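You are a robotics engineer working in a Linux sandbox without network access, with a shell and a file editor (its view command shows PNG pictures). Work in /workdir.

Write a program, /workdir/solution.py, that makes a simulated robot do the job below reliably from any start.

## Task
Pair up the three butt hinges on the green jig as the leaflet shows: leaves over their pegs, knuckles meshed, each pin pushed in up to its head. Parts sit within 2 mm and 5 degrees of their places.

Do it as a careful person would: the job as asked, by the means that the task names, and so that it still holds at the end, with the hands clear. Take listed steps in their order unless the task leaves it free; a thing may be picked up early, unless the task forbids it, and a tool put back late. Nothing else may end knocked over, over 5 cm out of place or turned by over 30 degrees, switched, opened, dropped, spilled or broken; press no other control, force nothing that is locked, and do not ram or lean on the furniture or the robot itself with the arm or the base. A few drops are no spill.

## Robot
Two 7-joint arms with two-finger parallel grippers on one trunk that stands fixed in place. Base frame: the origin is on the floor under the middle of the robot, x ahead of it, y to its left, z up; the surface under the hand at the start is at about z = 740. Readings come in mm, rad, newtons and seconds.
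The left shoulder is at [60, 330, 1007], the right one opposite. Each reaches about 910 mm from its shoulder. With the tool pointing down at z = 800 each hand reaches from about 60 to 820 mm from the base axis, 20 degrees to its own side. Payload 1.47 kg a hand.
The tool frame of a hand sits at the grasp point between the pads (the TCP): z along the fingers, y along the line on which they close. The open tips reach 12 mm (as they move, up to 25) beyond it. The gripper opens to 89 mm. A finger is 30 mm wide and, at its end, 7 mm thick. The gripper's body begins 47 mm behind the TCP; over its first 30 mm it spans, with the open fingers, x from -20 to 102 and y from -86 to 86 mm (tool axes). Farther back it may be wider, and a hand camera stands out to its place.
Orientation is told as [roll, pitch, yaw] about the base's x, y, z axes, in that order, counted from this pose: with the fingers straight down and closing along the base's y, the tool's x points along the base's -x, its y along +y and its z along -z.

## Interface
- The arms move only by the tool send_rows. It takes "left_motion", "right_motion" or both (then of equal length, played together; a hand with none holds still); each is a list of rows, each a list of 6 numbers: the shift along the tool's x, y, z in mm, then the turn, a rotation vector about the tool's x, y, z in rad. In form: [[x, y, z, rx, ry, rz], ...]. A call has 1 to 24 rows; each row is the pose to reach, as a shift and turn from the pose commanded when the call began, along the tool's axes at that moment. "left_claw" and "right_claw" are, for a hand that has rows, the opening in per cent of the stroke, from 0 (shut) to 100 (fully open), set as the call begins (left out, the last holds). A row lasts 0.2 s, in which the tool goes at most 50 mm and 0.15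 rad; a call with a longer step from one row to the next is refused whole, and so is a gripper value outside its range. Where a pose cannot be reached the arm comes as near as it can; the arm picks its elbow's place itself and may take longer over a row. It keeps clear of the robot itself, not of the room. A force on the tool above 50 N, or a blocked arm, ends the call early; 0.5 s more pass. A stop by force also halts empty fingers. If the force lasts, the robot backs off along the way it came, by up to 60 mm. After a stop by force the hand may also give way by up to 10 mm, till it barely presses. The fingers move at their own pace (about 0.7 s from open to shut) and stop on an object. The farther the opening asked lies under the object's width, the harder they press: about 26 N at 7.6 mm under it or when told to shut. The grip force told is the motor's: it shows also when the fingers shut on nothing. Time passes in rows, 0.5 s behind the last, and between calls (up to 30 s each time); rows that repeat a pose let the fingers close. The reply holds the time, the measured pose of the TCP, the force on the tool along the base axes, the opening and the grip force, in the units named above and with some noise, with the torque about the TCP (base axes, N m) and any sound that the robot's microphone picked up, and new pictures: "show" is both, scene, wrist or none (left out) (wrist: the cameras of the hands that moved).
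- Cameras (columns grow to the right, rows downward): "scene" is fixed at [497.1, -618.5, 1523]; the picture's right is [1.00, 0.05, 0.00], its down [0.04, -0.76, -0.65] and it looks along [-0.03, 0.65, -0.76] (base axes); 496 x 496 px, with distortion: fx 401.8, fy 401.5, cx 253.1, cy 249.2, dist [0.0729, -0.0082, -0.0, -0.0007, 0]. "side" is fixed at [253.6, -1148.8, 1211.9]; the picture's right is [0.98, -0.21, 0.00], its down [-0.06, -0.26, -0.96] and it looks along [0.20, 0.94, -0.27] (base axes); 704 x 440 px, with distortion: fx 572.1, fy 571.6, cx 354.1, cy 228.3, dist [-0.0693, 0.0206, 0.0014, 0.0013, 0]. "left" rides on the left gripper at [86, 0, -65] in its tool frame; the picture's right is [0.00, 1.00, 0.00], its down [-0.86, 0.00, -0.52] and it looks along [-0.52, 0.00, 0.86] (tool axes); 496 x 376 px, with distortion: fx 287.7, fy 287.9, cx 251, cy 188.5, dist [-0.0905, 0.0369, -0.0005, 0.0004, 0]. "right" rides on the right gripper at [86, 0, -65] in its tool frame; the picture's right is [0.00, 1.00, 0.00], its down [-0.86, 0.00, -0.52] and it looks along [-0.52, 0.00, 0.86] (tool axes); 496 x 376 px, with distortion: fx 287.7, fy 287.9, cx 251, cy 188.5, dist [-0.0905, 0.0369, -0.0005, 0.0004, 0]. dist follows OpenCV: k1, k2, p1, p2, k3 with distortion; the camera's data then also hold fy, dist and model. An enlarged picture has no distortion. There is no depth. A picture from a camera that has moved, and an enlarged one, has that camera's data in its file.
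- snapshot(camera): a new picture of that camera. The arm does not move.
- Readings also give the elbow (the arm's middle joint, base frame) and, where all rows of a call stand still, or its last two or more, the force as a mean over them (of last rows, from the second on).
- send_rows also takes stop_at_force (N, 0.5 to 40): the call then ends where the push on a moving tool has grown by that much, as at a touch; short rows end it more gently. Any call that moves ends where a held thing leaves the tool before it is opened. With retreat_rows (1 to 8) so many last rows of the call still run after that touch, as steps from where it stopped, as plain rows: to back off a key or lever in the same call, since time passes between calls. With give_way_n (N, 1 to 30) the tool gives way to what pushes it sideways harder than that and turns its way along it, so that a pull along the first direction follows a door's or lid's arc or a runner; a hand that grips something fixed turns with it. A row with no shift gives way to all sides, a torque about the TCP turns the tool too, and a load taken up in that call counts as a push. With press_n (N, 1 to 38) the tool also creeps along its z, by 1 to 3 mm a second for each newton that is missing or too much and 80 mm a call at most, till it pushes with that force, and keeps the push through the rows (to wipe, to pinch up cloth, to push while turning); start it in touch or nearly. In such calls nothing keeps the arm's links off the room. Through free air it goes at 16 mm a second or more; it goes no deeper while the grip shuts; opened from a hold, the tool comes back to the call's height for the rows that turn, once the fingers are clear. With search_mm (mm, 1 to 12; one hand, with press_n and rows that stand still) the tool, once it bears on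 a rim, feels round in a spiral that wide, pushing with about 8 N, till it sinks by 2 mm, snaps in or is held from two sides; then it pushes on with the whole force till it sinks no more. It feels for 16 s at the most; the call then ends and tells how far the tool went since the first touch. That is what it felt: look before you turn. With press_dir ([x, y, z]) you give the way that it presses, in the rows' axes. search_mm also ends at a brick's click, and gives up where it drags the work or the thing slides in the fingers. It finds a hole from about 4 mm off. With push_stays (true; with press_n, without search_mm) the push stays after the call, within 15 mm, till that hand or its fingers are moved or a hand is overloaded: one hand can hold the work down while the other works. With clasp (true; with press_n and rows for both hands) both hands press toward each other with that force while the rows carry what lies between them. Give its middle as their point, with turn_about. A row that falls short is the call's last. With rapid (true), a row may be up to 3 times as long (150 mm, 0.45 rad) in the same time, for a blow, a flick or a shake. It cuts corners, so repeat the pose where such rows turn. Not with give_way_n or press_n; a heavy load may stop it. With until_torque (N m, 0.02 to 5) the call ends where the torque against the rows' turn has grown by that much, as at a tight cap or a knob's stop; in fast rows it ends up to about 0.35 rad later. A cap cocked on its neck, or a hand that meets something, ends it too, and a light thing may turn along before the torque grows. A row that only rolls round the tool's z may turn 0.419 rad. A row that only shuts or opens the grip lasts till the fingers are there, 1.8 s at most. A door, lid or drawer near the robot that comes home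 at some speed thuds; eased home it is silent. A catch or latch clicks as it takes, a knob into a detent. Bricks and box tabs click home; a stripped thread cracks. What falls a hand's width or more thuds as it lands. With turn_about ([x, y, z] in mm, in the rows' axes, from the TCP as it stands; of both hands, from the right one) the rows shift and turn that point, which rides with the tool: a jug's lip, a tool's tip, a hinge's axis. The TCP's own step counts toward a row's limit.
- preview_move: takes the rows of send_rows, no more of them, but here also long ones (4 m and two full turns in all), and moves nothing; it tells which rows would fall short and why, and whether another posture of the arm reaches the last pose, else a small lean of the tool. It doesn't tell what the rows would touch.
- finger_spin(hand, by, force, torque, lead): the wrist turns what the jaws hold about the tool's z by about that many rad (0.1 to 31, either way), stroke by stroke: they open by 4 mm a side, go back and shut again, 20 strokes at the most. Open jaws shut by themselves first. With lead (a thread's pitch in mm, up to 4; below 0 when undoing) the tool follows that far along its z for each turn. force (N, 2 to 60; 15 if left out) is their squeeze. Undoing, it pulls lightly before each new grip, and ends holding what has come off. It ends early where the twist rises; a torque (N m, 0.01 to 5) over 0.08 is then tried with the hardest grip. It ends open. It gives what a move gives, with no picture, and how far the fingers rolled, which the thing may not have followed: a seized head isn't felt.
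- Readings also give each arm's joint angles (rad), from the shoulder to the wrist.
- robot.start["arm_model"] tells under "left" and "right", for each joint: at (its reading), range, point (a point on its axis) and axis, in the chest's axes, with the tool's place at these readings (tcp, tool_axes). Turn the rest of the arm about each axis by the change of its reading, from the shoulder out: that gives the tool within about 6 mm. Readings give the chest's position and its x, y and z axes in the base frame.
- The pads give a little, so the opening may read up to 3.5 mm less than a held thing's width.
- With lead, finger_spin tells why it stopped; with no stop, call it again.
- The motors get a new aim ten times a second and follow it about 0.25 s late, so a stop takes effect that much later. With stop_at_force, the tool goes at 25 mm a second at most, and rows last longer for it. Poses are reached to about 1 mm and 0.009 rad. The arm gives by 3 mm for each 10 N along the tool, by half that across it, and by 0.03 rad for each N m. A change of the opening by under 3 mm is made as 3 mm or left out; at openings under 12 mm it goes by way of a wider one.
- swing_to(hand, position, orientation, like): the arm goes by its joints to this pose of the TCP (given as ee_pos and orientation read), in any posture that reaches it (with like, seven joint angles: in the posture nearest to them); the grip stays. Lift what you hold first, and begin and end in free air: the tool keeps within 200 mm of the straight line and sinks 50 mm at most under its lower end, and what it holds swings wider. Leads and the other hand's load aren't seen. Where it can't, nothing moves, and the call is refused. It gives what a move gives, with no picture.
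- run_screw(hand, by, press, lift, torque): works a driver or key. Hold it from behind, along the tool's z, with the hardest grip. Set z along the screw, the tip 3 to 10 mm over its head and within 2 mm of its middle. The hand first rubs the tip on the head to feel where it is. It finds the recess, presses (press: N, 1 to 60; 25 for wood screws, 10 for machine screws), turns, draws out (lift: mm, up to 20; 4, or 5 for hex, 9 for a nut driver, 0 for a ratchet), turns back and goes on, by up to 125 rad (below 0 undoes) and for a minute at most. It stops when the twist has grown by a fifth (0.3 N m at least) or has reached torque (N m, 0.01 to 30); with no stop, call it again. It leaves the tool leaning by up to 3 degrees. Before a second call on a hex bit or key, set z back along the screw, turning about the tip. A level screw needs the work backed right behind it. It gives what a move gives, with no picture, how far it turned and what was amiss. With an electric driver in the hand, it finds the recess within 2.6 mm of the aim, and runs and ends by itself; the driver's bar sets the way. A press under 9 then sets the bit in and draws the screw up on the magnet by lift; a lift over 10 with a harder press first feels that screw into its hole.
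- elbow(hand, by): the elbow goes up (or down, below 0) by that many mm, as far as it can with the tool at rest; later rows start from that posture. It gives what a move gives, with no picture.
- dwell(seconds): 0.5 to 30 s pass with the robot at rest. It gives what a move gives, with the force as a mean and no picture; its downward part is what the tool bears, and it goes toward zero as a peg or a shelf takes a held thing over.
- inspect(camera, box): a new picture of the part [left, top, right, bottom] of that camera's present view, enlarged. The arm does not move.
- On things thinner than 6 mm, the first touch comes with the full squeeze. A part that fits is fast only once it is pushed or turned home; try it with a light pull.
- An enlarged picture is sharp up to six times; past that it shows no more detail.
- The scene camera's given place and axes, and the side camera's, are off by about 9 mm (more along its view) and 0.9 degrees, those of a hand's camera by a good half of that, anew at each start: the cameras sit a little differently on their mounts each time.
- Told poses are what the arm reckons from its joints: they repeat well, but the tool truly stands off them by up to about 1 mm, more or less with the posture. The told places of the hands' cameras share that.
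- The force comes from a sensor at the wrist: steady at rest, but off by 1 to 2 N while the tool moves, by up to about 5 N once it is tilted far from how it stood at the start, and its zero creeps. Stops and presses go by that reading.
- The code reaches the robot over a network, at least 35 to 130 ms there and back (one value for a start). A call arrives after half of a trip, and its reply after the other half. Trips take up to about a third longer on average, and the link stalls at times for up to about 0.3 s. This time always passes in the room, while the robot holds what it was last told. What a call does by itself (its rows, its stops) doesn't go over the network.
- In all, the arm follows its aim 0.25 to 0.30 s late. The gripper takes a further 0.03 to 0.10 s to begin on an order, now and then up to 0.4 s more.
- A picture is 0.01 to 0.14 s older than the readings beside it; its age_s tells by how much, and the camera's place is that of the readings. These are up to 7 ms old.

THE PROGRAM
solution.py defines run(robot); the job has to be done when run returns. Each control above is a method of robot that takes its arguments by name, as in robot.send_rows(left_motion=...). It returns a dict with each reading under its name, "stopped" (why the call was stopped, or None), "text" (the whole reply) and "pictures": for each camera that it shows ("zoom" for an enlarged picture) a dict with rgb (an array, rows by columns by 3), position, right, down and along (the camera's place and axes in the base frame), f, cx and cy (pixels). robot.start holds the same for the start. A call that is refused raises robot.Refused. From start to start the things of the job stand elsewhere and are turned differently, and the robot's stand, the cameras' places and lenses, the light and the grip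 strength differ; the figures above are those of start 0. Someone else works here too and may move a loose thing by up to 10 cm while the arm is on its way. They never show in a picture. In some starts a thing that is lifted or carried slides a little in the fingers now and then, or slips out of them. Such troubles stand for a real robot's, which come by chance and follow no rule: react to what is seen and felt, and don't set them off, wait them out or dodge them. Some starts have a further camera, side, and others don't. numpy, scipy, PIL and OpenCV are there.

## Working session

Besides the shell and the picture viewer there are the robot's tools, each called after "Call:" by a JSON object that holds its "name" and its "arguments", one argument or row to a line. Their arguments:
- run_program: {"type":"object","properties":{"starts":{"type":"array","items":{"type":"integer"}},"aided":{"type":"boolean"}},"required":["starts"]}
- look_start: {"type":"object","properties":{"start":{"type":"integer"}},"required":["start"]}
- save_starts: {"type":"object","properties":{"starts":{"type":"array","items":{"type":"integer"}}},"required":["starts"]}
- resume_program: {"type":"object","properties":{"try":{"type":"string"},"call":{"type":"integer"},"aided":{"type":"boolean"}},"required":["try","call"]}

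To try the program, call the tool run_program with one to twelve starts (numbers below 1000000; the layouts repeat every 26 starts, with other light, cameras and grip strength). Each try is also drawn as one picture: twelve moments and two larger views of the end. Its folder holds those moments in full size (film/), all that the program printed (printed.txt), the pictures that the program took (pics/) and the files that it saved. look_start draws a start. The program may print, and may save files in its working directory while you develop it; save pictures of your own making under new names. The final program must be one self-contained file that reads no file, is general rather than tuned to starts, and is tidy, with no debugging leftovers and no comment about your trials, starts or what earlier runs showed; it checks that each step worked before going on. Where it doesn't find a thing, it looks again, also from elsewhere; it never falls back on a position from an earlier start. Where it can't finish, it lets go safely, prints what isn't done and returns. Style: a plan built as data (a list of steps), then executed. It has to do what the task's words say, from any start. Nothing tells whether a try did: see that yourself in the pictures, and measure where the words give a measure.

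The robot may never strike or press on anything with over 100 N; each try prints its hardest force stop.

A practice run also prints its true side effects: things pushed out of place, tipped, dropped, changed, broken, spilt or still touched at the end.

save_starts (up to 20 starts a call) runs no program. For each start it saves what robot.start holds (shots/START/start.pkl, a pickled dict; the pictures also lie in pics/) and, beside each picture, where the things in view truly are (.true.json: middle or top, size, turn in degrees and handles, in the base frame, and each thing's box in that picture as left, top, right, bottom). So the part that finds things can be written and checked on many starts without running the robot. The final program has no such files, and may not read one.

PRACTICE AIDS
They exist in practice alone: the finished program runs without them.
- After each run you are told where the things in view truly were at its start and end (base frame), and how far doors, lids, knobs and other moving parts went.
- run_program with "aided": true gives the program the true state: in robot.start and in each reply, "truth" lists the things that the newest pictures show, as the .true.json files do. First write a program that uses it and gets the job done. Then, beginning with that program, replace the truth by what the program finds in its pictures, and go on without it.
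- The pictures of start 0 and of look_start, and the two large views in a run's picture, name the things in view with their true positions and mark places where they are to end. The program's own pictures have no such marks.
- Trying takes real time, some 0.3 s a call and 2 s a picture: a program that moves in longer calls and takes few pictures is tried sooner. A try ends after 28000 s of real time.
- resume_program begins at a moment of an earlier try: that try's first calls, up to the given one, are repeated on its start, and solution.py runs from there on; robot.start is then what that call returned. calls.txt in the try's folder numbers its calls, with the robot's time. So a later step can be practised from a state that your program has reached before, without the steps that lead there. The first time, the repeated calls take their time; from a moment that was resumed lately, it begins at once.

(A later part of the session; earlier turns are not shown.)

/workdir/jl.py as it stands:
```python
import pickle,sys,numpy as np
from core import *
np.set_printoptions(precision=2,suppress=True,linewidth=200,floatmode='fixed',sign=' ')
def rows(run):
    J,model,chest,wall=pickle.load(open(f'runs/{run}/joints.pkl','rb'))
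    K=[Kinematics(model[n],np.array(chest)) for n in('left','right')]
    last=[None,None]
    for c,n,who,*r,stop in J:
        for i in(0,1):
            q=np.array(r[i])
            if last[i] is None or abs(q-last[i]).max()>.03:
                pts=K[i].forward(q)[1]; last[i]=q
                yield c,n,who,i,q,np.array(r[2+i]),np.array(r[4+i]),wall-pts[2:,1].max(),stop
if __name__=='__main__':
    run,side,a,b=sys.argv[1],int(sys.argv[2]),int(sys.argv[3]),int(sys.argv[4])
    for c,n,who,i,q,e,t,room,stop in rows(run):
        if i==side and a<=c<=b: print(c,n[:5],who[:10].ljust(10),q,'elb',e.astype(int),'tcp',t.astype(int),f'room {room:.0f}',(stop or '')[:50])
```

```bash
cd /workdir && cat > t6.py <<'E'
from jl import *
for run in sys.argv[1:]:
    print('#',run); prev={}
    for c,n,who,i,q,e,t,room,stop in rows(run):
        bad=(i==0 and room<165) or abs(q[2])>.8 or abs(q[4])>1.45 and q[5]<0 or 'block' in (stop or '')
        if bad and c-prev.get(i,-99)>12 or 'block' in (stop or ''): print(c,'LR'[i],n[:5],who[:10].ljust(10),q,'elb',e.astype(int),'tcp',t.astype(int),f'room {room:.0f}',(stop or '')[:30]); prev[i]=c
E
python3 t6.py 023_start0 023_start2 023_start7; python3 jl.py 023_start6 1 68 98;  python3 jl.py 023_start0 0 205 262
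```

```text
# 023_start0
1 R swing find_jig   [ 1.42 -0.53 -0.82  2.06 -0.38  1.47 -2.43] elb [  80 -451 1278] tcp [ 419 -195 1068] room 784 
21 L send_ travel     [-0.55  0.38  0.83  2.25 -0.62 -0.02  0.17] elb [  200   370  1266] tcp [ 612  114  902] room 204 
37 L send_ grasp      [ 1.57  0.02 -0.88  2.74  1.28  0.08 -1.06] elb [   99   292  1298] tcp [ 379  138  785] room 265 
51 L send_ park       [ 1.56  0.46 -1.15  2.25  0.61  0.19 -0.01] elb [  109   180  1259] tcp [ 597  137  900] room 390 
144 L send_ travel     [ 0.98 -0.21 -0.87  2.75  0.69  0.21 -1.04] elb [   77   377  1300] tcp [ 452  269  834] room 208 
157 L send_ release    [ 1.29  0.91 -0.96  1.79  1.17  0.53 -0.23] elb [  170   102  1164] tcp [ 656   58  817] room 482 
169 R send_ grasp      [-0.76 -0.30  1.02  2.90 -0.68  0.00  1.58] elb [  46 -256 1294] tcp [ 410 -247  809] room 817 
182 R send_ rise       [-2.31 -0.64  2.83  1.77  0.13  0.30  0.53] elb [ 216 -182 1213] tcp [ 643   18  833] room 593 
195 R send_ carry      [-2.19 -0.55  2.47  2.35  0.09 -0.33  0.45] elb [ 195 -197 1236] tcp [ 626 -206  822] room 787 
208 R send_ rise       [-1.55 -0.86  2.21  2.00  0.41  0.09  0.62] elb [  98  -87 1175] tcp [ 586   41  834] room 549 
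226 L send_ travel     [ 1.08 -0.31 -0.83  2.89  0.28  0.07 -0.52] elb [   67   398  1296] tcp [ 417  207  835] room 181 
239 L send_ release    [ 2.98 -1.01 -2.14  1.59 -1.42  0.80  1.42] elb [  326   328  1140] tcp [651 -38 818] room 221 
244 L swing park       [ 1.73 -0.75 -1.19  2.09 -0.95  1.05  0.94] elb [  137   506  1234] tcp [  566   211  1051] room 62 stopped (left hand): the arm w
271 R send_ travel     [ 1.06  0.67 -1.13  2.31 -0.92 -0.47  1.36] elb [ 199 -178 1222] tcp [ 621 -255  835] room 760 
285 R send_ carry      [ 1.68  0.79 -1.14  2.39 -0.53 -0.23  1.46] elb [  81 -103 1198] tcp [528 -56 799] room 644 
# 023_start2
13 R send_ travel     [-2.13  0.59  2.43  2.33 -0.71  0.83  0.65] elb [  21 -457 1273] tcp [ 521 -270 1069] room 811 
23 L send_ travel     [-2.05  0.45  2.36  2.36 -0.71  0.62  0.65] elb [   49   431  1286] tcp [  539   216  1037] room 95 stopped in row 8 (left hand): 
55 R send_ grasp      [-1.04  0.08  0.97  2.62 -1.46  0.17  1.97] elb [ 123 -353 1297] tcp [ 477 -313  807] room 831 
68 R send_ rise       [-0.05  0.98  0.94  1.50 -1.31  0.82  1.37] elb [ 321 -301 1145] tcp [ 650   64  834] room 493 
81 R send_ carry      [-0.91  0.65  0.91  2.11 -2.21  0.23  1.69] elb [ 216 -465 1221] tcp [ 633 -281  823] room 837 
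94 R send_ release    [ 0.04  0.93  0.97  1.73 -1.81  1.06  1.87] elb [ 311 -275 1158] tcp [ 586   88  817] room 448 
138 R send_ grasp      [-1.16 -0.16  1.11  2.94 -0.06 -0.18  0.67] elb [  93 -288 1300] tcp [ 435 -372  808] room 825 
151 R send_ rise       [-2.35 -0.57  2.82  1.89  0.25  0.26  0.36] elb [ 212 -200 1227] tcp [645 -33 835] room 594 
164 R send_ carry      [-2.09 -0.72  2.07  2.16  2.07  0.55 -1.73] elb [ 205 -169 1211] tcp [ 641 -330  824] room 702 
177 R send_ rise       [-2.05 -0.76  2.77  1.59  2.37 -0.45 -1.62] elb [ 185 -127 1186] tcp [588 -11 834] room 473 
271 L send_ travel     [ 0.64 -0.37 -0.05  2.43 -0.36  0.76  0.81] elb [   16   366  1298] tcp [ 442  120  998] room 146 
291 R send_ travel     [-0.26 -1.77 -0.89  3.01 -0.83  1.62 -0.36] elb [-233 -293  980] tcp [ 167 -491  900] room 794 
296 L swing travel     [-0.09 -0.06 -0.02  2.27  0.17  0.36 -0.26] elb [   96   334  1302] tcp [ 611  390  993] room 148 
311 L send_ travel     [-0.05 -0.52 -0.12  2.55 -0.01  0.76 -0.16] elb [ -39  331 1286] tcp [ 454  390  999] room 149 
329 L send_ travel     [-1.29 -0.92  1.78  1.76  0.65  0.61  0.44] elb [   42    85  1176] tcp [572 -93 985] room 433 
343 L send_ travel     [-1.33 -1.02  1.80  1.61  0.65  0.66  0.53] elb [   48    69  1149] tcp [ 571 -139  982] room 452 
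374 L swing travel     [-0.10 -0.05 -0.02  2.27  0.18  0.36 -0.27] elb [   96   335  1301] tcp [ 611  391  993] room 148 
389 L send_ travel     [-0.10 -0.52 -0.08  2.55  0.03  0.75 -0.19] elb [ -38  325 1288] tcp [ 454  390  998] room 148 
395 L send_ travel     [ 0.26 -1.82 -0.50  3.17 -0.57  1.56  0.28] elb [-218  429  979] tcp [ 229  361  900] room 110 stopped in row 2 (left hand): 
401 L send_ travel     [ 0.25 -1.83 -0.51  3.18 -0.60  1.58  0.30] elb [-219  428  975] tcp [ 227  368  895] room 111 stopped in row 2 (left hand): 
407 L send_ travel     [ 0.25 -1.82 -0.52  3.18 -0.64  1.59  0.33] elb [-218  428  978] tcp [ 224  374  892] room 111 stopped in row 1 (left hand): 
415 L send_ travel     [ 0.25 -1.81 -0.53  3.18 -0.67  1.60  0.36] elb [-220  428  983] tcp [ 223  381  888] room 111 stopped in row 1 (left hand): 
425 L send_ travel     [ 0.25 -1.80 -0.52  3.18 -0.69  1.61  0.39] elb [-220  428  985] tcp [ 221  391  889] room 110 stopped in row 1 (left hand): 
444 R send_ travel     [ 0.06 -1.98 -0.60  3.16 -0.61  1.71  0.07] elb [-224 -375  930] tcp [ 206 -393  900] room 884 stopped in row 4 (left hand): 
455 L send_ travel     [ 0.25 -1.78 -0.51  3.18 -0.71  1.60  0.43] elb [-220  427  990] tcp [ 222  396  890] room 110 stopped in row 1 (left hand): 
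459 L send_ travel     [ 0.26 -1.80 -0.51  3.18 -0.73  1.64  0.46] elb [-219  430  984] tcp [ 219  401  889] room 109 stopped in row 1 (left hand): 
461 L send_ travel     [ 0.26 -1.80 -0.51  3.18 -0.78  1.68  0.51] elb [-219  429  983] tcp [ 211  416  889] room 109 stopped in row 1 (left hand): 
465 L send_ travel     [ 0.26 -1.81 -0.51  3.18 -0.80  1.71  0.54] elb [-218  430  981] tcp [ 206  424  887] room 109 stopped in row 1 (left hand): 
467 L send_ travel     [ 0.26 -1.81 -0.50  3.18 -0.90  1.83  0.67] elb [-219  430  981] tcp [ 184  456  889] room 109 stopped in row 1 (left hand): 
469 L send_ travel     [ 0.26 -1.83 -0.48  3.18 -0.96  1.96  0.77] elb [-219  430  977] tcp [ 156  480  893] room 109 stopped in row 1 (left hand): 
471 L send_ park       [ 0.26 -1.84 -0.46  3.18 -0.98  2.04  0.84] elb [-218  428  974] tcp [ 139  493  898] room 110 stopped in row 1 (left hand): 
479 L send_ travel     [ 0.26 -1.84 -0.46  3.17 -0.99  2.06  0.87] elb [-218  429  973] tcp [ 134  495  899] room 110 stopped in row 1 (left hand): 
507 L send_ travel     [ 0.26 -1.81 -0.47  3.16 -0.96  2.02  0.89] elb [-220  428  982] tcp [ 139  492  899] room 112 stopped in row 2 (left hand): 
513 L send_ travel     [ 0.26 -1.83 -0.46  3.16 -0.97  2.06  0.92] elb [-219  428  978] tcp [ 131  494  900] room 111 stopped in row 1 (left hand): 
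519 L send_ travel     [ 0.26 -1.82 -0.45  3.17 -0.96  2.07  0.96] elb [-220  428  980] tcp [ 128  492  898] room 111 stopped in row 1 (left hand): 
546 L send_ travel     [ 0.26 -1.81 -0.44  3.16 -0.94  2.09  0.99] elb [-219  426  981] tcp [ 122  492  899] room 112 stopped in row 2 (left hand): 
548 L send_ travel     [ 0.22 -1.79 -0.44  3.16 -0.93  2.04  0.96] elb [-225  414  988] tcp [ 125  491  898] room 118 stopped in row 2 (left hand): 
550 L send_ travel     [ 0.26 -1.82 -0.45  3.16 -0.94  2.08  0.99] elb [-220  427  980] tcp [ 123  492  899] room 112 stopped in row 1 (left hand): 
558 L send_ travel     [ 0.26 -1.83 -0.44  3.16 -0.91  2.09  1.03] elb [-219  427  979] tcp [ 122  486  896] room 112 stopped in row 2 (left hand): 
564 L send_ park       [ 0.26 -1.81 -0.43  3.16 -0.88  2.07  1.06] elb [-220  427  982] tcp [ 125  479  895] room 112 stopped in row 1 (left hand): 
565 L swing park       [ 0.20 -1.77 -0.40  3.15 -0.84  2.00  1.00] elb [-227  409  998] tcp [ 126  478  897] room 126 stopped (left hand): the arm w
588 L send_ travel     [ 0.20 -1.62 -0.40  3.12 -0.82  1.85  1.01] elb [-225  408 1041] tcp [ 151  474  901] room 129 stopped in row 3 (left hand): 
590 L send_ travel     [ 0.26 -1.53 -0.41  3.07 -0.81  1.77  1.01] elb [-215  424 1066] tcp [ 175  467  909] room 115 stopped in row 3 (left hand): 
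594 L send_ travel     [ 0.21 -1.50 -0.37  3.08 -0.77  1.72  0.99] elb [-218  407 1075] tcp [ 178  463  908] room 131 stopped in row 2 (left hand): 
596 L send_ travel     [ 0.29 -1.44 -0.29  3.07 -0.68  1.66  1.07] elb [-207  426 1096] tcp [ 196  436  912] room 113 stopped in row 3 (left hand): 
610 L send_ travel     [-1.53 -1.01  2.13  1.57  0.29  0.45  0.85] elb [   92    64  1139] tcp [ 582 -166  882] room 457 
624 L send_ travel     [-0.34 -0.56  0.84  2.43  0.32  0.76  0.30] elb [ -46  251 1273] tcp [ 442  119  999] room 261 
645 L swing travel     [-0.10 -0.06 -0.01  2.27  0.18  0.35 -0.26] elb [   95   334  1303] tcp [ 611  390  993] room 149 
660 L send_ travel     [-0.07 -0.52 -0.10  2.56  0.01  0.74 -0.17] elb [ -40  327 1287] tcp [ 454  390  997] room 149 
666 L send_ travel     [ 0.26 -1.82 -0.49  3.17 -0.57  1.56  0.28] elb [-218  428  978] tcp [ 229  361  900] room 111 stopped in row 2 (left hand): 
670 L send_ travel     [ 0.26 -1.83 -0.50  3.19 -0.61  1.60  0.33] elb [-218  428  975] tcp [ 223  371  892] room 110 stopped in row 2 (left hand): 
# 023_start7
1 R swing find_jig   [ 1.48 -0.43 -0.88  2.03 -0.33  1.40 -2.43] elb [  92 -424 1287] tcp [ 432 -165 1055] room 804 
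21 L send_ travel     [-0.70  0.53  0.91  2.13 -0.61  0.07  0.01] elb [  221   411  1244] tcp [ 658  164  902] room 214 
72 R send_ travel     [ 0.60  0.36 -0.34  2.15 -1.61 -0.01  2.02] elb [ 193 -260 1264] tcp [ 584 -117  834] room 769 
94 R send_ grasp      [ 0.87  0.81 -0.86  1.96 -1.03 -0.48  1.41] elb [ 244 -176 1183] tcp [ 677 -155  806] room 807 
138 L send_ carry      [-0.38  0.89  0.87  1.67 -1.20  0.59  1.10] elb [  306   385  1165] tcp [ 706  108  821] room 224 
183 R send_ carry      [ 1.70  0.90 -0.96  1.97  0.27  0.15  0.86] elb [  69  -77 1164] tcp [ 545   91  825] room 549 
196 R send_ travel     [ 1.44  0.92 -0.88  1.72  0.23  0.25  0.77] elb [ 131  -83 1158] tcp [ 627   89  854] room 549 
289 R send_ carry      [ 1.61  0.74 -0.95  2.22  0.12 -0.05  0.83] elb [  95 -108 1202] tcp [560  -6 823] room 644 
312 R send_ travel     [ 1.36  1.08 -0.81  1.31  0.03  0.46  1.06] elb [ 155  -68 1111] tcp [ 629  188  851] room 450 
69 send_ travel     [ 1.55  1.09 -1.05  1.66  0.73  0.34  0.44] elb [ 109  -59 1119] tcp [ 633   88  853] room 453 
71 send_ travel     [ 1.26  0.39 -0.95  2.25  0.74  0.12 -0.28] elb [ 144 -211 1266] tcp [ 621 -206  891] room 727 
73 send_ travel     [ 0.98  0.32 -0.80  2.25  0.78  0.09 -0.48] elb [ 162 -245 1272] tcp [ 634 -274  892] room 779 
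75 send_ travel     [ 0.63  0.39 -0.41  2.09  2.41  0.08 -2.25] elb [ 198 -255 1260] tcp [ 616 -251  834] room 757 
76 send_ grasp      [ 0.67  0.46 -0.46  2.09  2.48  0.16 -2.30] elb [ 209 -242 1248] tcp [ 616 -252  807] room 761 
78 send_ grasp      [ 0.69  0.52 -0.49  2.10  2.54  0.22 -2.33] elb [ 219 -230 1238] tcp [ 616 -251  784] room 763 
81 send_ carry      [ 0.67  0.41 -0.45  2.10  2.42  0.13 -2.25] elb [ 201 -247 1255] tcp [ 615 -250  824] room 759 
82 send_ carry      [ 1.25  0.95 -0.41  1.29  2.59 -0.62 -1.67] elb [ 164  -84 1139] tcp [ 536   89  823] room 377 
86 send_ carry      [ 1.28  0.98 -0.43  1.32  2.57 -0.58 -1.61] elb [ 158  -78 1130] tcp [ 534   88  800] room 378 
89 send_ carry      [ 1.20  1.02 -0.38  1.22  2.56 -0.61 -1.66] elb [ 179  -81 1118] tcp [ 556   89  800] room 377 
90 send_ carry      [ 0.92  1.25 -0.15  0.70  2.52 -0.79 -1.90] elb [ 244 -101 1050] tcp [ 627   89  800] room 382 
91 send_ carry      [ 0.85  1.39 -0.06  0.41  2.51 -0.90 -2.00] elb [ 256 -107 1007] tcp [ 635   87  800] room 386 
94 send_ release    [ 0.86  1.32 -0.07  0.50  2.52 -0.89 -2.00] elb [ 255 -107 1029] tcp [ 635   87  819] room 387 
95 send_ rise       [ 0.85  1.32 -0.06  0.45  2.53 -0.93 -2.03] elb [ 256 -108 1029] tcp [ 635   86  833] room 388 
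96 send_ travel     [ 0.85  1.28 -0.02  0.48  2.47 -0.95 -2.01] elb [ 254 -107 1042] tcp [ 632   87  854] room 385 
98 send_ travel     [ 0.84  1.29  0.03  0.44  2.47 -0.98 -2.05] elb [ 257 -109 1038] tcp [ 629   87  852] room 387 
205 swing park       [-0.16 -0.71 -0.02  2.47  0.05  1.08 -0.19] elb [ -89  307 1264] tcp [  400   381  1060] room 208 
221 swing travel     [ 0.27 -0.44  0.04  2.79 -0.19  0.49  0.46] elb [ -16  348 1293] tcp [ 416  229  900] room 227 
224 send_ travel     [ 0.34 -0.48  0.20  2.79 -0.14  0.54  0.64] elb [ -27  349 1291] tcp [ 382  169  901] room 215 
226 send_ travel     [ 1.08 -0.31 -0.83  2.89  0.28  0.07 -0.52] elb [   67   398  1296] tcp [ 417  207  835] room 181 
227 send_ grasp      [ 1.48 -0.28 -1.19  2.90  0.38 -0.07 -0.62] elb [  103   395  1294] tcp [ 413  204  809] room 180 
229 send_ grasp      [ 1.87 -0.32 -1.59  2.89  0.38 -0.18 -0.65] elb [  137   403  1284] tcp [ 413  201  787] room 172 
231 send_ carry      [ 1.71 -0.30 -1.43  2.89  0.38 -0.13 -0.64] elb [  121   400  1288] tcp [ 412  201  797] room 175 
232 send_ carry      [ 1.23 -0.29 -0.95  2.90  0.35  0.00 -0.57] elb [   82   395  1296] tcp [ 413  201  824] room 181 
233 send_ carry      [ 3.06 -0.93 -2.26  1.57 -1.27  0.73  1.36] elb [  316   311  1156] tcp [651 -41 823] room 241 
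235 send_ carry      [ 3.07 -0.93 -2.28  1.58 -1.30  0.72  1.40] elb [  318   309  1153] tcp [650 -41 815] room 243 
237 send_ carry      [ 3.01 -1.03 -2.17  1.57 -1.45  0.78  1.45] elb [  330   322  1131] tcp [650 -41 800] room 226 
239 send_ release    [ 2.98 -1.01 -2.14  1.59 -1.42  0.80  1.42] elb [  326   328  1140] tcp [651 -38 818] room 221 
241 send_ travel     [ 3.01 -0.83 -2.04  1.84 -1.66  1.02  1.75] elb [  297   314  1187] tcp [578 -56 858] room 231 
243 send_ park       [ 2.96 -0.77 -1.97  1.83 -1.58  1.04  1.68] elb [  284   320  1202] tcp [577 -56 900] room 224 
244 swing park       [ 1.73 -0.75 -1.19  2.09 -0.95  1.05  0.94] elb [  137   506  1234] tcp [  566   211  1051] room 62 stopped (left hand): the arm was blocked; the comm
```

```bash
cd /workdir && wc -l src/*.py && cat src/a_geometry.py src/b_arm.py
```

```text
  319 src/a_geometry.py
   48 src/b_arm.py
  141 src/c_vision.py
   95 src/d_search.py
   32 src/dev_collect.py
   84 src/e_motion.py
  167 src/f_grips.py
  429 src/g_job.py
   43 src/h_plan.py
   22 src/x1.py
   24 src/x2.py
  117 src/z_dev.py
 1521 total
"""Pair up three butt hinges on the green jig.

The hand cameras find the jig and the parts by fitting edge models to their
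pictures. Each part is picked up, measured in the fingers, brought to its
place and checked there. Lengths are in mm, angles in rad, forces in N.
"""
import math
from collections import Counter
from dataclasses import dataclass
from functools import cached_property, lru_cache
from itertools import product

import cv2
import numpy as np
from scipy.spatial import ConvexHull
from scipy.spatial.transform import Rotation

# ---------------------------------------------------------------- frames

inv = np.linalg.inv
norm = np.linalg.norm


def frame(position=(0, 0, 0), turn=(0, 0, 0)):
    """4 x 4 pose from a position and a rotation vector."""
    pose = np.eye(4)
    pose[:3, :3] = Rotation.from_rotvec(turn).as_matrix()
    pose[:3, 3] = position
    return pose


def shift(x=0.0, y=0.0, z=0.0):
    return frame((x, y, z))


def turn(x=0.0, y=0.0, z=0.0):
    return frame(turn=(x, y, z))


def six(pose):
    """Position and rotation vector of a pose."""
    return np.r_[pose[:3, 3], Rotation.from_matrix(pose[:3, :3]).as_rotvec()]


def apply(pose, points):
    return np.asarray(points, float) @ pose[:3, :3].T + pose[:3, 3]


def heading(pose):
    return math.atan2(pose[1, 0], pose[0, 0])


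def lifted(pose, height):
    return shift(z=height) @ pose


def leaning(lean, yaw=0.0, roll=0.0):
    """Tool axes with the camera ahead and the fingers `lean` forward of straight down."""
    return turn(z=yaw) @ turn(x=roll) @ turn(y=-lean) @ turn(x=math.pi)


# ---------------------------------------------------------------- shapes

FAR = 30.0              # distances beyond this are not told apart


def block(xs, ys, zs):
    return np.array([(x, y, z) for x in xs for y in ys for z in zs], float)


def lathe(origin, axis, profile, sides=24):
    """Corners of a turned body; the profile lists (place along the axis, radius)."""
    angles = 2 * np.pi * np.arange(sides) / sides
    rings = [np.c_[np.full(sides, at), r * np.cos(angles), r * np.sin(angles)] for at, r in profile]
    return np.roll(np.vstack(rings), axis, axis=1) + origin


class Solid:
    """A convex body."""

    def __init__(self, corners):
        self.corners = np.asarray(corners, float)
        self.hull = ConvexHull(self.corners)
        self.planes = np.unique(self.hull.equations.round(6), axis=0)
        self.middle = (self.corners.min(0) + self.corners.max(0)) / 2
        self.radius = norm(self.corners - self.middle, axis=1).max()

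    def edges(self):
        """Each edge as its two ends and the normals of its two faces."""
        normals = self.hull.equations[:, :3]
        for i, neighbours in enumerate(self.hull.neighbors):
            for k, j in enumerate(neighbours):
                if j > i and normals[i] @ normals[j] < 0.9999:
                    a, b = self.corners[np.delete(self.hull.simplices[i], k)]
                    yield a, b, normals[i], normals[j]

    def hides(self, points, eye):
        """Which points the body hides from the eye."""
        rays, to_middle = eye - points, self.middle - points
        along = np.clip((rays * to_middle).sum(1) / (rays * rays).sum(1), 0, 1)
        near = norm(to_middle - along[:, None] * rays, axis=1) < self.radius
        depth = -0.12 - points[near] @ self.planes[:, :3].T - self.planes[:, 3]
        rate = rays[near] @ self.planes[:, :3].T + 1e-9
        crossing = depth / rate
        hidden = np.zeros(len(points), bool)
        hidden[near] = (np.where(rate < 0, crossing, 0).max(1).clip(0)
                        < np.where(rate > 0, crossing, 1).min(1).clip(None, 1))
        return hidden

    def distance(self, points):
        """Lower bound of the nearest point's distance from the body; negative inside."""
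        near = points[norm(points - self.middle, axis=1) < self.radius + FAR]
        return (near @ self.planes[:, :3].T + self.planes[:, 3]).max(1).min(initial=FAR)


class Model:
    """Convex bodies and the sampled edges by which a picture shows them.

    `rims` are circles (middle, axis, side they face, radius); `bulk` are
    bodies that hide things but whose own edges are not looked for. `cue` tells how
    an edge shows: as a step in colour, as one in hue alone (where highlights would be
    false edges) or as a ridge. A `slim` model is placed by its axis and its ends.
    """

    def __init__(self, bodies, rims=(), bulk=(), spacing=1.5, cue="colour", slim=False):
        self.cue = cue
        self.solids = [Solid(corners) for corners in bodies]
        lines = [edge for solid in self.solids for edge in solid.edges()]
        self.solids += [Solid(corners) for corners in bulk]
        for middle, axis, side, radius in rims:
            circle, normal = lathe(middle, axis, [(0, radius)]), side * np.eye(3)[axis]
            lines += [(a, b, normal, normal) for a, b in zip(circle, np.roll(circle, 1, 0))]
        rows = []
        for a, b, one, other in lines:
            length = norm(b - a)
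            count = math.ceil(length / spacing)
            sharp = one is other or (one @ other < 0.7 and cue == "colour")
            rows += [np.r_[a + (b - a) * (i + 0.5) / count, (b - a) / length, one, other, sharp,
                           math.sqrt(length / count / spacing)] for i in range(count)]
        rows = np.array(rows)
        self.points, self.tangents, *self.normals = np.hsplit(rows[:, :12], 4)
        self.sharp, self.weights = rows[:, 12] > 0, rows[:, 13]
        self.anchors = self.points * (1, 0, 0) if slim else self.points
        self.corners = np.vstack([solid.corners for solid in self.solids])
        self.middle = (self.corners.min(0) + self.corners.max(0)) / 2
        self.radius = norm(self.corners - self.middle, axis=1).max()

    def hides(self, points, eye):
        return np.any([solid.hides(points, eye) for solid in self.solids], axis=0)

    def distance(self, other, pose):
        """How near the edges and corners of another model, placed in this one's frame, come to it."""
        points = apply(pose, np.vstack([other.points, other.corners]))
        return min(solid.distance(points) for solid in self.solids)

    def outline(self, eye):
        """Indices of the edge samples that show from the eye."""
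        one, other = (((eye - self.points) * normal).sum(1) > 0 for normal in self.normals)
        index = np.flatnonzero((one != other) | (self.sharp & one))
        return index[~self.hides(self.points[index], eye)]


# ---------------------------------------------------------------- the things of the job

BENCH_Z = 740.0
RAIL_HEIGHT = 22.0      # the racks hold the parts so high above the bench
BLOCK_HEIGHT = 34.0     # the jig's blocks carry the leaves so high
PEG_HEIGHT = 6.6
PLATE = 3.0             # thickness of a leaf
KNUCKLE = 6.0           # radius of a knuckle, and the height of its bore
SHANK, HEAD = 3.0, 6.5  # radii of a pin
HEAD_LENGTH = 13.0


@dataclass(frozen=True)
class Hinge:
    """The jig's frame: on the bench under the front end of the middle hinge, x along the pins."""
    finish: str
    length: float
    width: float        # of a leaf, from the pin's axis to its outer edge
    station: float      # y of its axis on the jig

    @property
    def leaves(self):
        return Part(self, 1), Part(self, -1)

    def holes(self, side):
        """(x, y) of a leaf's screw holes, from the middle of the hinge."""
        x = self.length / 2 - (10 if side > 0 else 20)
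        return [(end * x, side * (self.width - 13)) for end in (-1, 1)]

    def knuckles(self, side):
        """From and to where a leaf's knuckles run along the axis."""
        pitch, end = self.length / 5, self.length / 2
        return [(max(-end, (k - 0.5) * pitch + 0.5 - (k == -2)), min(end, (k + 0.5) * pitch - 0.5 + (k == 2)))
                for k in ((-2, 0, 2) if side > 0 else (-1, 1))]


HINGES = (Hinge("steel", 100, 38, 98), Hinge("brass", 88, 35, 0), Hinge("black", 76, 32, -98))


@dataclass(frozen=True)
class Part:
    """A leaf (side +1: three knuckles, plate to the left; -1: two knuckles) or a pin (side 0).

    A leaf's frame lies under the middle of its knuckles' axis, a pin's on its axis under the head.
    """
    hinge: Hinge
    side: int

    def __str__(self):
        return f"{self.hinge.finish} {('pin', 'three-knuckle leaf', 'two-knuckle leaf')[self.side]}"

    @property
    def is_pin(self):
        return self.side == 0

    @property
    def seat(self):
        """Where the part belongs, in the jig's frame."""
        if self.is_pin:
            return shift(0, self.hinge.station, BLOCK_HEIGHT + KNUCKLE)
        return shift(self.hinge.length / 2, self.hinge.station, BLOCK_HEIGHT)

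    @property
    def racked(self):
        """How it lies on its rack, over the base's origin."""
        return shift(z=BENCH_Z + RAIL_HEIGHT + SHANK * self.is_pin)

    @property
    def flat(self):
        """How it lies on the bare bench."""
        if self.is_pin:
            return shift(z=BENCH_Z + HEAD) @ turn(y=(HEAD - SHANK) / self.hinge.length)
        return shift(z=BENCH_Z)

    def middle(self, pose):
        return apply(pose, self.model.middle)

    @property
    @lru_cache(maxsize=None)
    def rack(self):
        """The stretch of rack under it, in its frame."""
        x, y, _ = self.model.middle
        half, floor = 25 if self.is_pin else 36, BENCH_Z - self.racked[2, 3]
        x += 38 - self.hinge.length / 2 if self.is_pin else 0
        return Model([block((x - 42, x + 42), (y - half, y + half), (floor, floor + 9.5))]
                     + [block((x + end * 22, x + end * 30), (y - half, y + half), (floor + 9.5, 0)) for end in (-1, 1)],
                     spacing=3)

    @property
    @lru_cache(maxsize=None)
    def centre_line(self):
        """Of a pin's shank."""
        return Model([lathe((0, 0, 0), 0, [(10, 0.02), (self.hinge.length - 8, 0.02)], 4)], cue="ridge")

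    @property
    @lru_cache(maxsize=None)
    def model(self):
        length, width, side = self.hinge.length, self.hinge.width, self.side
        if self.is_pin:
            return Model([lathe((0, 0, 0), 0, [(-HEAD_LENGTH, 4.5), (-11.6, HEAD), (-1, HEAD), (0, 5.5)]),
                          lathe((0, 0, 0), 0, [(-1, SHANK), (length - 4.7, SHANK), (length - 1, 1.4)])],
                         cue="colour" if self.hinge.finish == "black" else "hue", slim=True)
        spans = self.hinge.knuckles(side)
        plate = block((-length / 2, length / 2), (7 * side, width * side), (0, PLATE))
        knuckles = [lathe((0, 0, KNUCKLE), 0, [(a, KNUCKLE), (b, KNUCKLE)]) for a, b in spans]
        rims = [((x, y, PLATE), 2, 1, 4.1) for x, y in self.hinge.holes(side)]
        rims += [((x, y, 0), 2, -1, 2.7) for x, y in self.hinge.holes(side)]
        tabs = [block(span, (2 * side, 8 * side), (0, PLATE)) for span in spans]
        return Model([plate] + knuckles, rims, tabs)


def jig_model():
    bodies = [block((0.2, 119.4), (-149.5, 149.5), (0, 10.1))]
    for hinge in HINGES:
        y, half, end = hinge.station, hinge.width - 7.1, hinge.length
        bodies.append(block((1.05, end - 0.15), (y - half, y + half), (10.1, BLOCK_HEIGHT)))
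        bodies.append(block((end + 1.15, end + 8.9), (y - 5.9, y + 5.9), (10.1, 45.9)))
        bodies += [lathe((end / 2 + x, y + across, BLOCK_HEIGHT), 2,
                         [(0, 2.35), (2.4, 2.35), (PEG_HEIGHT, 0.86)], 16)
                   for x, across in hinge.holes(1) + hinge.holes(-1)]
    return Model(bodies, spacing=2.5)


JIG = jig_model()
LEAFLET = Model([np.vstack([block((145, 400), (-220, 220), (0,)), block((290, 400), (-220, 220), (220,))])], spacing=10)
PARTS = [Part(hinge, side) for hinge in HINGES for side in (1, -1, 0)]

# ---------------------------------------------------------------- the hand

STROKE = 88.9
CAMERA = shift(86.3, 0, -64.7) @ turn(y=-0.543) @ turn(z=math.pi / 2)
PALM = Model([block((-20, 102), (-60, 60), (-47, -77)), block((-42, 42), (-50, 50), (-77, -200))], spacing=8)
WRIST_OFFSET, WRIST_TO_TCP = 76.0, 247.0


def fingertip(gap):
    """How far the fingers reach beyond the TCP; they swing on links of 55 mm."""
    return math.sqrt(55 ** 2 - (gap / 2 - 9) ** 2) - 30.5


def slab(half_width, ys, top, tip, corner):
    """A finger's plate with a rounded end."""
    arc = [(half_width - corner * (1 - math.cos(a)), tip - corner * (1 - math.sin(a)))
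           for a in np.linspace(0, math.pi / 2, 6)]
    return np.array([(s * x, y, z) for x, z in arc + [(half_width, top)] for s in (1, -1) for y in ys])


@lru_cache(maxsize=64)
def hand_model(gap):
    """The fingers and their links in the tool's frame."""
    tip, y = fingertip(gap), gap / 2
    finger = [slab(15, (y, y + 2), tip - 40, tip - 1, 2.5), slab(16, (y + 2, y + 7), tip - 42, tip, 3)]
    bulk = [slab(9, (y + 7, y + 15), tip - 42, tip - 5, 7),
            np.vstack([block((-13, 13), (y + 1, y + 21), (tip - 37, tip - 50)), block((-13, 13), (y, y + 45), (tip - 65,))])]
    mirror = np.array([1, -1, 1])
    return Model(finger + [body * mirror for body in finger], bulk=bulk + [body * mirror for body in bulk], spacing=1.0)

# ---------------------------------------------------------------- the arm's kinematics

class Kinematics:
    """One arm as a chain of joint axes, used to choose postures with the elbow up."""

    def __init__(self, model, chest):
        self.at = np.array(model["at"])
        self.limits = np.array(model["range"]).T
        self.axes = np.array(model["axis"])
        self.points = np.array(model["point"]) + chest
        self.tool = frame(np.array(model["tcp"]) + chest)
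        self.tool[:3, :3] = Rotation.from_matrix(np.array(model["tool_axes"]).T).as_matrix()
        self.shoulder = self.points[0]

    def forward(self, angles):
        """The tool's pose, and a point and the axis of each joint."""
        pose, points, axes = np.eye(4), [], []
        for point, axis, rotation in zip(self.points, self.axes,
                                         Rotation.from_rotvec(self.axes * (angles - self.at)[:, None]).as_matrix()):
            points.append(apply(pose, point))
            axes.append(pose[:3, :3] @ axis)
            step = np.eye(4)
            step[:3, :3], step[:3, 3] = rotation, point - rotation @ point
            pose = pose @ step
        return pose @ self.tool, np.array(points), np.array(axes)

    def stretch(self, pose):
        """Distance from the shoulder to the wrist with the tool at this pose."""
        x, y, z = apply(inv(pose), self.shoulder)
        return math.hypot(math.hypot(x, y) - WRIST_OFFSET, z + WRIST_TO_TCP)

    def posture(self, pose):
        """Joint angles for the pose with the elbow up and the wrist unflipped, or None."""
        x, y = pose[:2, 3] - self.shoulder[:2]
        bearing = math.atan2(y, x) * self.axes[0, 2]
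        angles = np.array([bearing, 0.2, 0, 2.0, 0, 0.8, bearing - heading(pose) * self.axes[0, 2]])
        ease = np.array([0, 0, 1.0, 0, 0.3, 0, 0])
        for _ in range(80):
            now, points, axes = self.forward(angles)
            error = np.r_[(pose[:3, 3] - now[:3, 3]) / 300, six(pose @ inv(now))[3:]]
            jacobian = np.vstack([np.cross(axes, now[:3, 3] - points).T / 300, axes.T])
            step = np.linalg.lstsq(np.vstack([300 * jacobian, np.diag(ease), np.eye(7)]),
                                   np.r_[300 * error, -ease * angles, np.zeros(7)], rcond=None)[0]
            angles = np.clip(angles + step * min(1, 0.3 / norm(step)), self.limits[0] + 0.1, self.limits[1] - 0.1)
            if norm(step) < 2e-3:
                break
        return angles if norm(error) < 3e-3 else None
```

```bash
cd /workdir && cat src/c_vision.py src/d_search.py
```

```text
# ---------------------------------------------------------------- fitting models to pictures

def ramp(values, low, high):
    return np.clip((values - low) / (high - low), 0, 1)


def standing_out(colours, ground):
    """How clearly colours differ from a ground; in brightness alone it takes more than a shadow."""
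    change = 100 * np.log((colours + 40.0) / (ground + 40.0))
    return ramp(norm(change - 0.85 * change.mean(-1, keepdims=True), axis=-1), 4, 10)


class View:
    """A hand camera's picture, freed of distortion; `mount` leads from the camera's told place to its true one."""

    def __init__(self, picture, gap, mount):
        self.hand = hand_model(round(gap * 4) / 4)
        self.told = frame(picture["position"])
        self.told[:3, :3] = Rotation.from_matrix(np.c_[picture["right"], picture["down"], picture["along"]]).as_matrix()
        self.camera, self.from_tool = self.told @ mount, inv(CAMERA @ mount)
        self.lens = np.array([[picture["f"], 0, picture["cx"]], [0, picture.get("fy", picture["f"]), picture["cy"]], [0, 0, 1]])
        self.size = picture["rgb"].shape[1::-1]
        maps = cv2.initUndistortRectifyMap(self.lens, np.array(picture.get("dist", np.zeros(5))), None,
                                           self.lens, self.size, cv2.CV_32FC1)
        image = cv2.remap(picture["rgb"].astype(np.float32), *maps, cv2.INTER_CUBIC, borderMode=cv2.BORDER_REPLICATE)
        self.image = cv2.GaussianBlur(image.clip(0, 255), (0, 0), 0.7)
        logs = 100 * np.log(self.image + 40)
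        self.hues = logs - logs.mean(2, keepdims=True)

    def pixels(self, points):
        """Where points given in the camera's frame appear."""
        rays = points @ self.lens.T
        return rays[:, :2] / rays[:, 2:].clip(1, None)

    def contains(self, pixels, margin=3):
        return ((pixels > margin) & (pixels < np.array(self.size) - 1 - margin)).all(1)

    def sight(self, model, pose, sought=True):
        """A sighting of a model whose pose in the base frame is what `pose()` gives."""
        from_base = inv(self.camera)
        return Sighting(self, model, lambda: from_base @ pose(), sought)

    def sight_hand(self):
        return Sighting(self, self.hand, lambda: self.from_tool, sought=False)

    @cached_property
    def ridges(self):
        """Brightest along the middle of bands, as wide as an enlarged pin, that stand out from their ground."""
        odd = standing_out(self.image, cv2.medianBlur(self.image.astype(np.uint8), 41))
        return 10 * cv2.GaussianBlur(odd, (0, 0), 3.5).astype(np.float32)

    def edges_near(self, pixels, normals, radius, cue):
        """Offset along each normal to the likeliest edge or ridge, and its contrast over the grain."""
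        image = {"colour": self.image, "hue": self.hues}[cue] if cue != "ridge" else self.ridges
        steps = np.arange(-radius - 1, radius + 1.1, 0.5)
        line = pixels[:, None] + steps[:, None] * normals[:, None]
        along = normals[:, None, ::-1] * (-1, 1)
        profile = np.mean([cv2.remap(image, (line + k * along).astype(np.float32), None, cv2.INTER_LINEAR,
                                     borderMode=cv2.BORDER_REPLICATE) for k in (-1.5, 0, 1.5)], axis=0)
        if cue == "ridge":
            slope = profile[:, 1:-1]
        else:
            slope = norm(profile[:, 2:] - profile[:, :-2], axis=2) / (0.3 + np.median(norm(image[1::8] - image[:-1:8], axis=2)))
        before, here, after, steps = slope[:, :-2], slope[:, 1:-1], slope[:, 2:], steps[2:-2]
        peaks = here * ((here > before) & (here >= after))
        best = np.arange(len(pixels)), (np.sqrt(peaks) * np.exp(-0.8 * (steps / radius) ** 2)).argmax(1)
        fine = (before - after)[best] / np.minimum((before - 2 * here + after)[best], -1e-6)
        return steps[best[1]] + 0.25 * fine.clip(-1, 1), peaks[best]


class Unknown:
    """A pose to be fitted: a first guess, and how far off it may be along and about its axes."""

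    def __init__(self, guess, shifts, turns):
        self.guess, self.offset = guess, np.zeros(6)
        self.spread = np.r_[np.broadcast_to(shifts, 3), np.broadcast_to(turns, 3)]
        self.pose = guess

    def move(self, step):
        self.offset = self.offset + step
        self.pose = self.guess @ frame(self.offset[:3], self.offset[3:])


@dataclass
class Sighting:
    """A model in a picture; `place()` gives its pose in the camera's frame."""
    view: View
    model: Model
    place: callable
    sought: bool = True     # otherwise it only hides what lies behind it
    support: float = 0.0    # share of its edges that the picture bears out
    shown: float = 0.0      # share of its edges that are in view

    def measure(self, others, radius):
        """Edge samples in view: indices, their normals in the picture, offsets found, weights."""
        pose = self.place()
        index = outline = self.model.outline(inv(pose)[:3, 3])
        index = index[self.view.contains(self.view.pixels(apply(pose, self.model.points[index])))]
        for other in others:
            if other is not self and other.view is self.view:
                to_other = inv(other.place())
                index = index[~other.model.hides(apply(to_other @ pose, self.model.points[index]), to_other[:3, 3])]
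        self.shown, self.support = len(index) / len(outline), 0.0
        if len(index) < 8:
            return None
        points = self.model.points[index]
        pixels = self.view.pixels(apply(pose, points))
        along = self.view.pixels(apply(pose, points + 0.01 * self.model.tangents[index])) - pixels
        length = norm(along, axis=1)
        normals = along[:, ::-1] * (-1, 1) / length[:, None]
        radius *= 4 if self.model.cue == "ridge" else 1
        offsets, contrast = self.view.edges_near(pixels, normals, radius, self.model.cue)
        weights = self.model.weights[index] ** 2 * np.minimum(length / length.mean(), 1)
        self.support = np.average((abs(offsets) < 0.9) & (contrast > 1.5), weights=weights)
        weights = weights * (contrast / 5).clip(0, 1) ** 2 / (1 + (3 * offsets / radius) ** 2) ** 2
        return index, normals, offsets, weights


def fit(sightings, unknowns, radii=(8, 6, 4, 3, 2, 2)):
    """Move the unknowns until the models' edges lie on those of the pictures."""
    spread = np.concatenate([unknown.spread for unknown in unknowns])
    for radius in radii:
        matrix = np.eye(len(spread))
        vector = -np.concatenate([unknown.offset for unknown in unknowns]) / spread
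        for sighting in sightings:
            if not sighting.sought or not (samples := sighting.measure(sightings, radius)):
                continue
            index, normals, offsets, weights = samples
            points = sighting.model.anchors[index]
            pixels, columns = sighting.view.pixels(apply(sighting.place(), points)), []
            for unknown in unknowns:
                for nudge in np.diag(unknown.spread / 1000):
                    unknown.move(nudge)
                    columns.append(1000 * ((sighting.view.pixels(apply(sighting.place(), points)) - pixels) * normals).sum(1))
                    unknown.move(-nudge)
            jacobian = np.array(columns)
            matrix += (jacobian * weights) @ jacobian.T
            vector += (jacobian * weights) @ offsets
        for unknown, step in zip(unknowns, (np.linalg.solve(matrix, vector) * spread).reshape(-1, 6)):
            unknown.move(step)

# ---------------------------------------------------------------- finding things by their colour

UNSEEN = 0.3            # the tint taken for places that a picture does not show
ALL_YAWS = np.arange(72) * math.pi / 36


def silhouette(shape, outlines):
    """Mask of the convex hulls of some sets of pixels."""
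    mask = np.zeros(shape, np.uint8)
    for pixels in outlines:
        cv2.fillConvexPoly(mask, cv2.convexHull((16 * pixels).astype(np.int32)), 255, cv2.LINE_AA, 4)
    return mask.astype(np.float32) / 255


def wood_colour(view):
    """Log colour of the bench, which fills most of a picture taken from high up."""
    return np.median(np.log(view.image + 10).reshape(-1, 3), axis=0)


def tint(view, wood, name):
    """How much each pixel looks like a finish, like the jig's green or like plain grey."""
    red, green, blue = np.moveaxis(np.log(view.image + 10) - wood, 2, 0)
    yellow, pale = 2 * green - red - blue, blue - red
    plain = ramp(yellow, 0.25, 0.1)
    grey, glare = plain * ramp(pale, 0.1, 0.28), 0.7 * ramp(view.image[..., 1], 215, 245)
    values = {"green": ramp(green - red, 0.3, 0.45),
              "grey": ramp(pale, 0.1, 0.28),
              "steel": np.maximum(grey * ramp(green, -0.9, 0.1), glare),
              "brass": np.maximum(ramp(yellow, 0.1, 0.28) * ramp(pale, 0.25, 0.05), glare),
              "black": np.maximum(grey * ramp(green, 0.6, -0.1),
                                  plain * ramp(pale, -0.08, 0.12) * ramp(green, -0.1, -0.35))}[name]
    fingers = [view.pixels(apply(view.from_tool, solid.corners)) for solid in view.hand.solids]
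    covered = cv2.dilate(silhouette(red.shape, fingers), np.ones((7, 7)))
    return (values * (1 - covered) + UNSEEN * covered).astype(np.float32)


class Plan:
    """The tint that some pictures show, laid on a level plane; rows run along y, columns along x."""

    def __init__(self, views, wood, name, height, cells=560):
        cameras = [view.camera for view in views]
        centre = np.mean([pose[:3, 3] + pose[:3, 2] * (height - pose[2, 3]) / pose[2, 2] for pose in cameras], axis=0)
        self.step = max(1.0, (cameras[0][2, 3] - height) / views[0].lens[0, 0])
        self.origin = centre[:2] - cells / 2 * self.step
        to_base = np.array([[self.step, 0, self.origin[0]], [0, self.step, self.origin[1]], [0, 0, height], [0, 0, 1]])
        self.values = np.mean([cv2.warpPerspective(tint(view, wood, name), view.lens @ inv(view.camera)[:3] @ to_base,
                                                   (cells, cells), flags=cv2.INTER_LINEAR | cv2.WARP_INVERSE_MAP,
                                                   borderValue=UNSEEN) for view in views], axis=0)

    def matches(self, model, rest, yaws=ALL_YAWS, count=1):
        """The best (score, pose) of a model that lies as at `rest`, but shifted and turned on the plane."""
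        rest = shift(*-apply(rest, model.middle)[:2]) @ rest
        half, scores = int(model.radius / self.step) + 6, []
        for yaw in yaws:
            inside = silhouette((2 * half + 1,) * 2, [apply(turn(z=yaw) @ rest, solid.corners)[:, :2] / self.step + half
                                                      for solid in model.solids])
            around = cv2.dilate(inside, np.ones((9, 9))) - inside
            scores.append(cv2.filter2D(self.values, -1, inside / inside.sum() - 1.5 * around / around.sum()))
        scores, found = np.array(scores), []
        best = scores.max(0)
        for _ in range(count):
            _, score, _, (u, v) = cv2.minMaxLoc(best)
            place = shift(*self.origin + self.step * np.array([u, v])) @ turn(z=yaws[scores[:, v, u].argmax()])
            found.append((score, place @ rest))
            cv2.circle(best, (u, v), int(25 / self.step), 0, -1)
        return found


def match_jig(view, wood):
    plan = Plan([view], wood, "green", BENCH_Z + 12)
    return plan.matches(JIG, shift(z=BENCH_Z), np.linspace(-0.2, 0.2, 17))[0]


def match_part(views, wood, part, rest, count=1, cells=560):
    plan = Plan(views, wood, part.hinge.finish, rest[2, 3] + PLATE * (not part.is_pin), cells)
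    return plan.matches(part.model, rest, count=count)


def sticking_out(view, pin, seat):
    """How far something that differs from the bench on both sides reaches out from the mouth of a pin's hinge."""
    reach = np.arange(1.0, pin.hinge.length + 25)
    lines = [view.pixels(apply(inv(view.camera) @ seat, np.c_[-reach, 0 * reach + y, 0 * reach])) for y in (-11, 11, -1.5, 0, 1.5)]
    left, right, *middle = cv2.remap(view.image, np.float32(lines), None, cv2.INTER_LINEAR)
    values = np.minimum(standing_out(np.array(middle), left), standing_out(np.array(middle), right)).mean(0)
    return np.r_[0, np.cumsum(values - 0.6)].argmax()


def wall_beside(view, wood, jig):
    """The y at which the bench ends on the left, or at which the picture of it does."""
    plan = Plan([view], wood, "grey", BENCH_Z)
    ys = plan.origin[1] + plan.step * np.arange(len(plan.values))
    greyness = np.median(plan.values[:, 230:380], axis=1)
    return ys[(ys > jig[1, 3] + 280) & (greyness > 0.9 * UNSEEN)].min(initial=ys[-1])
```

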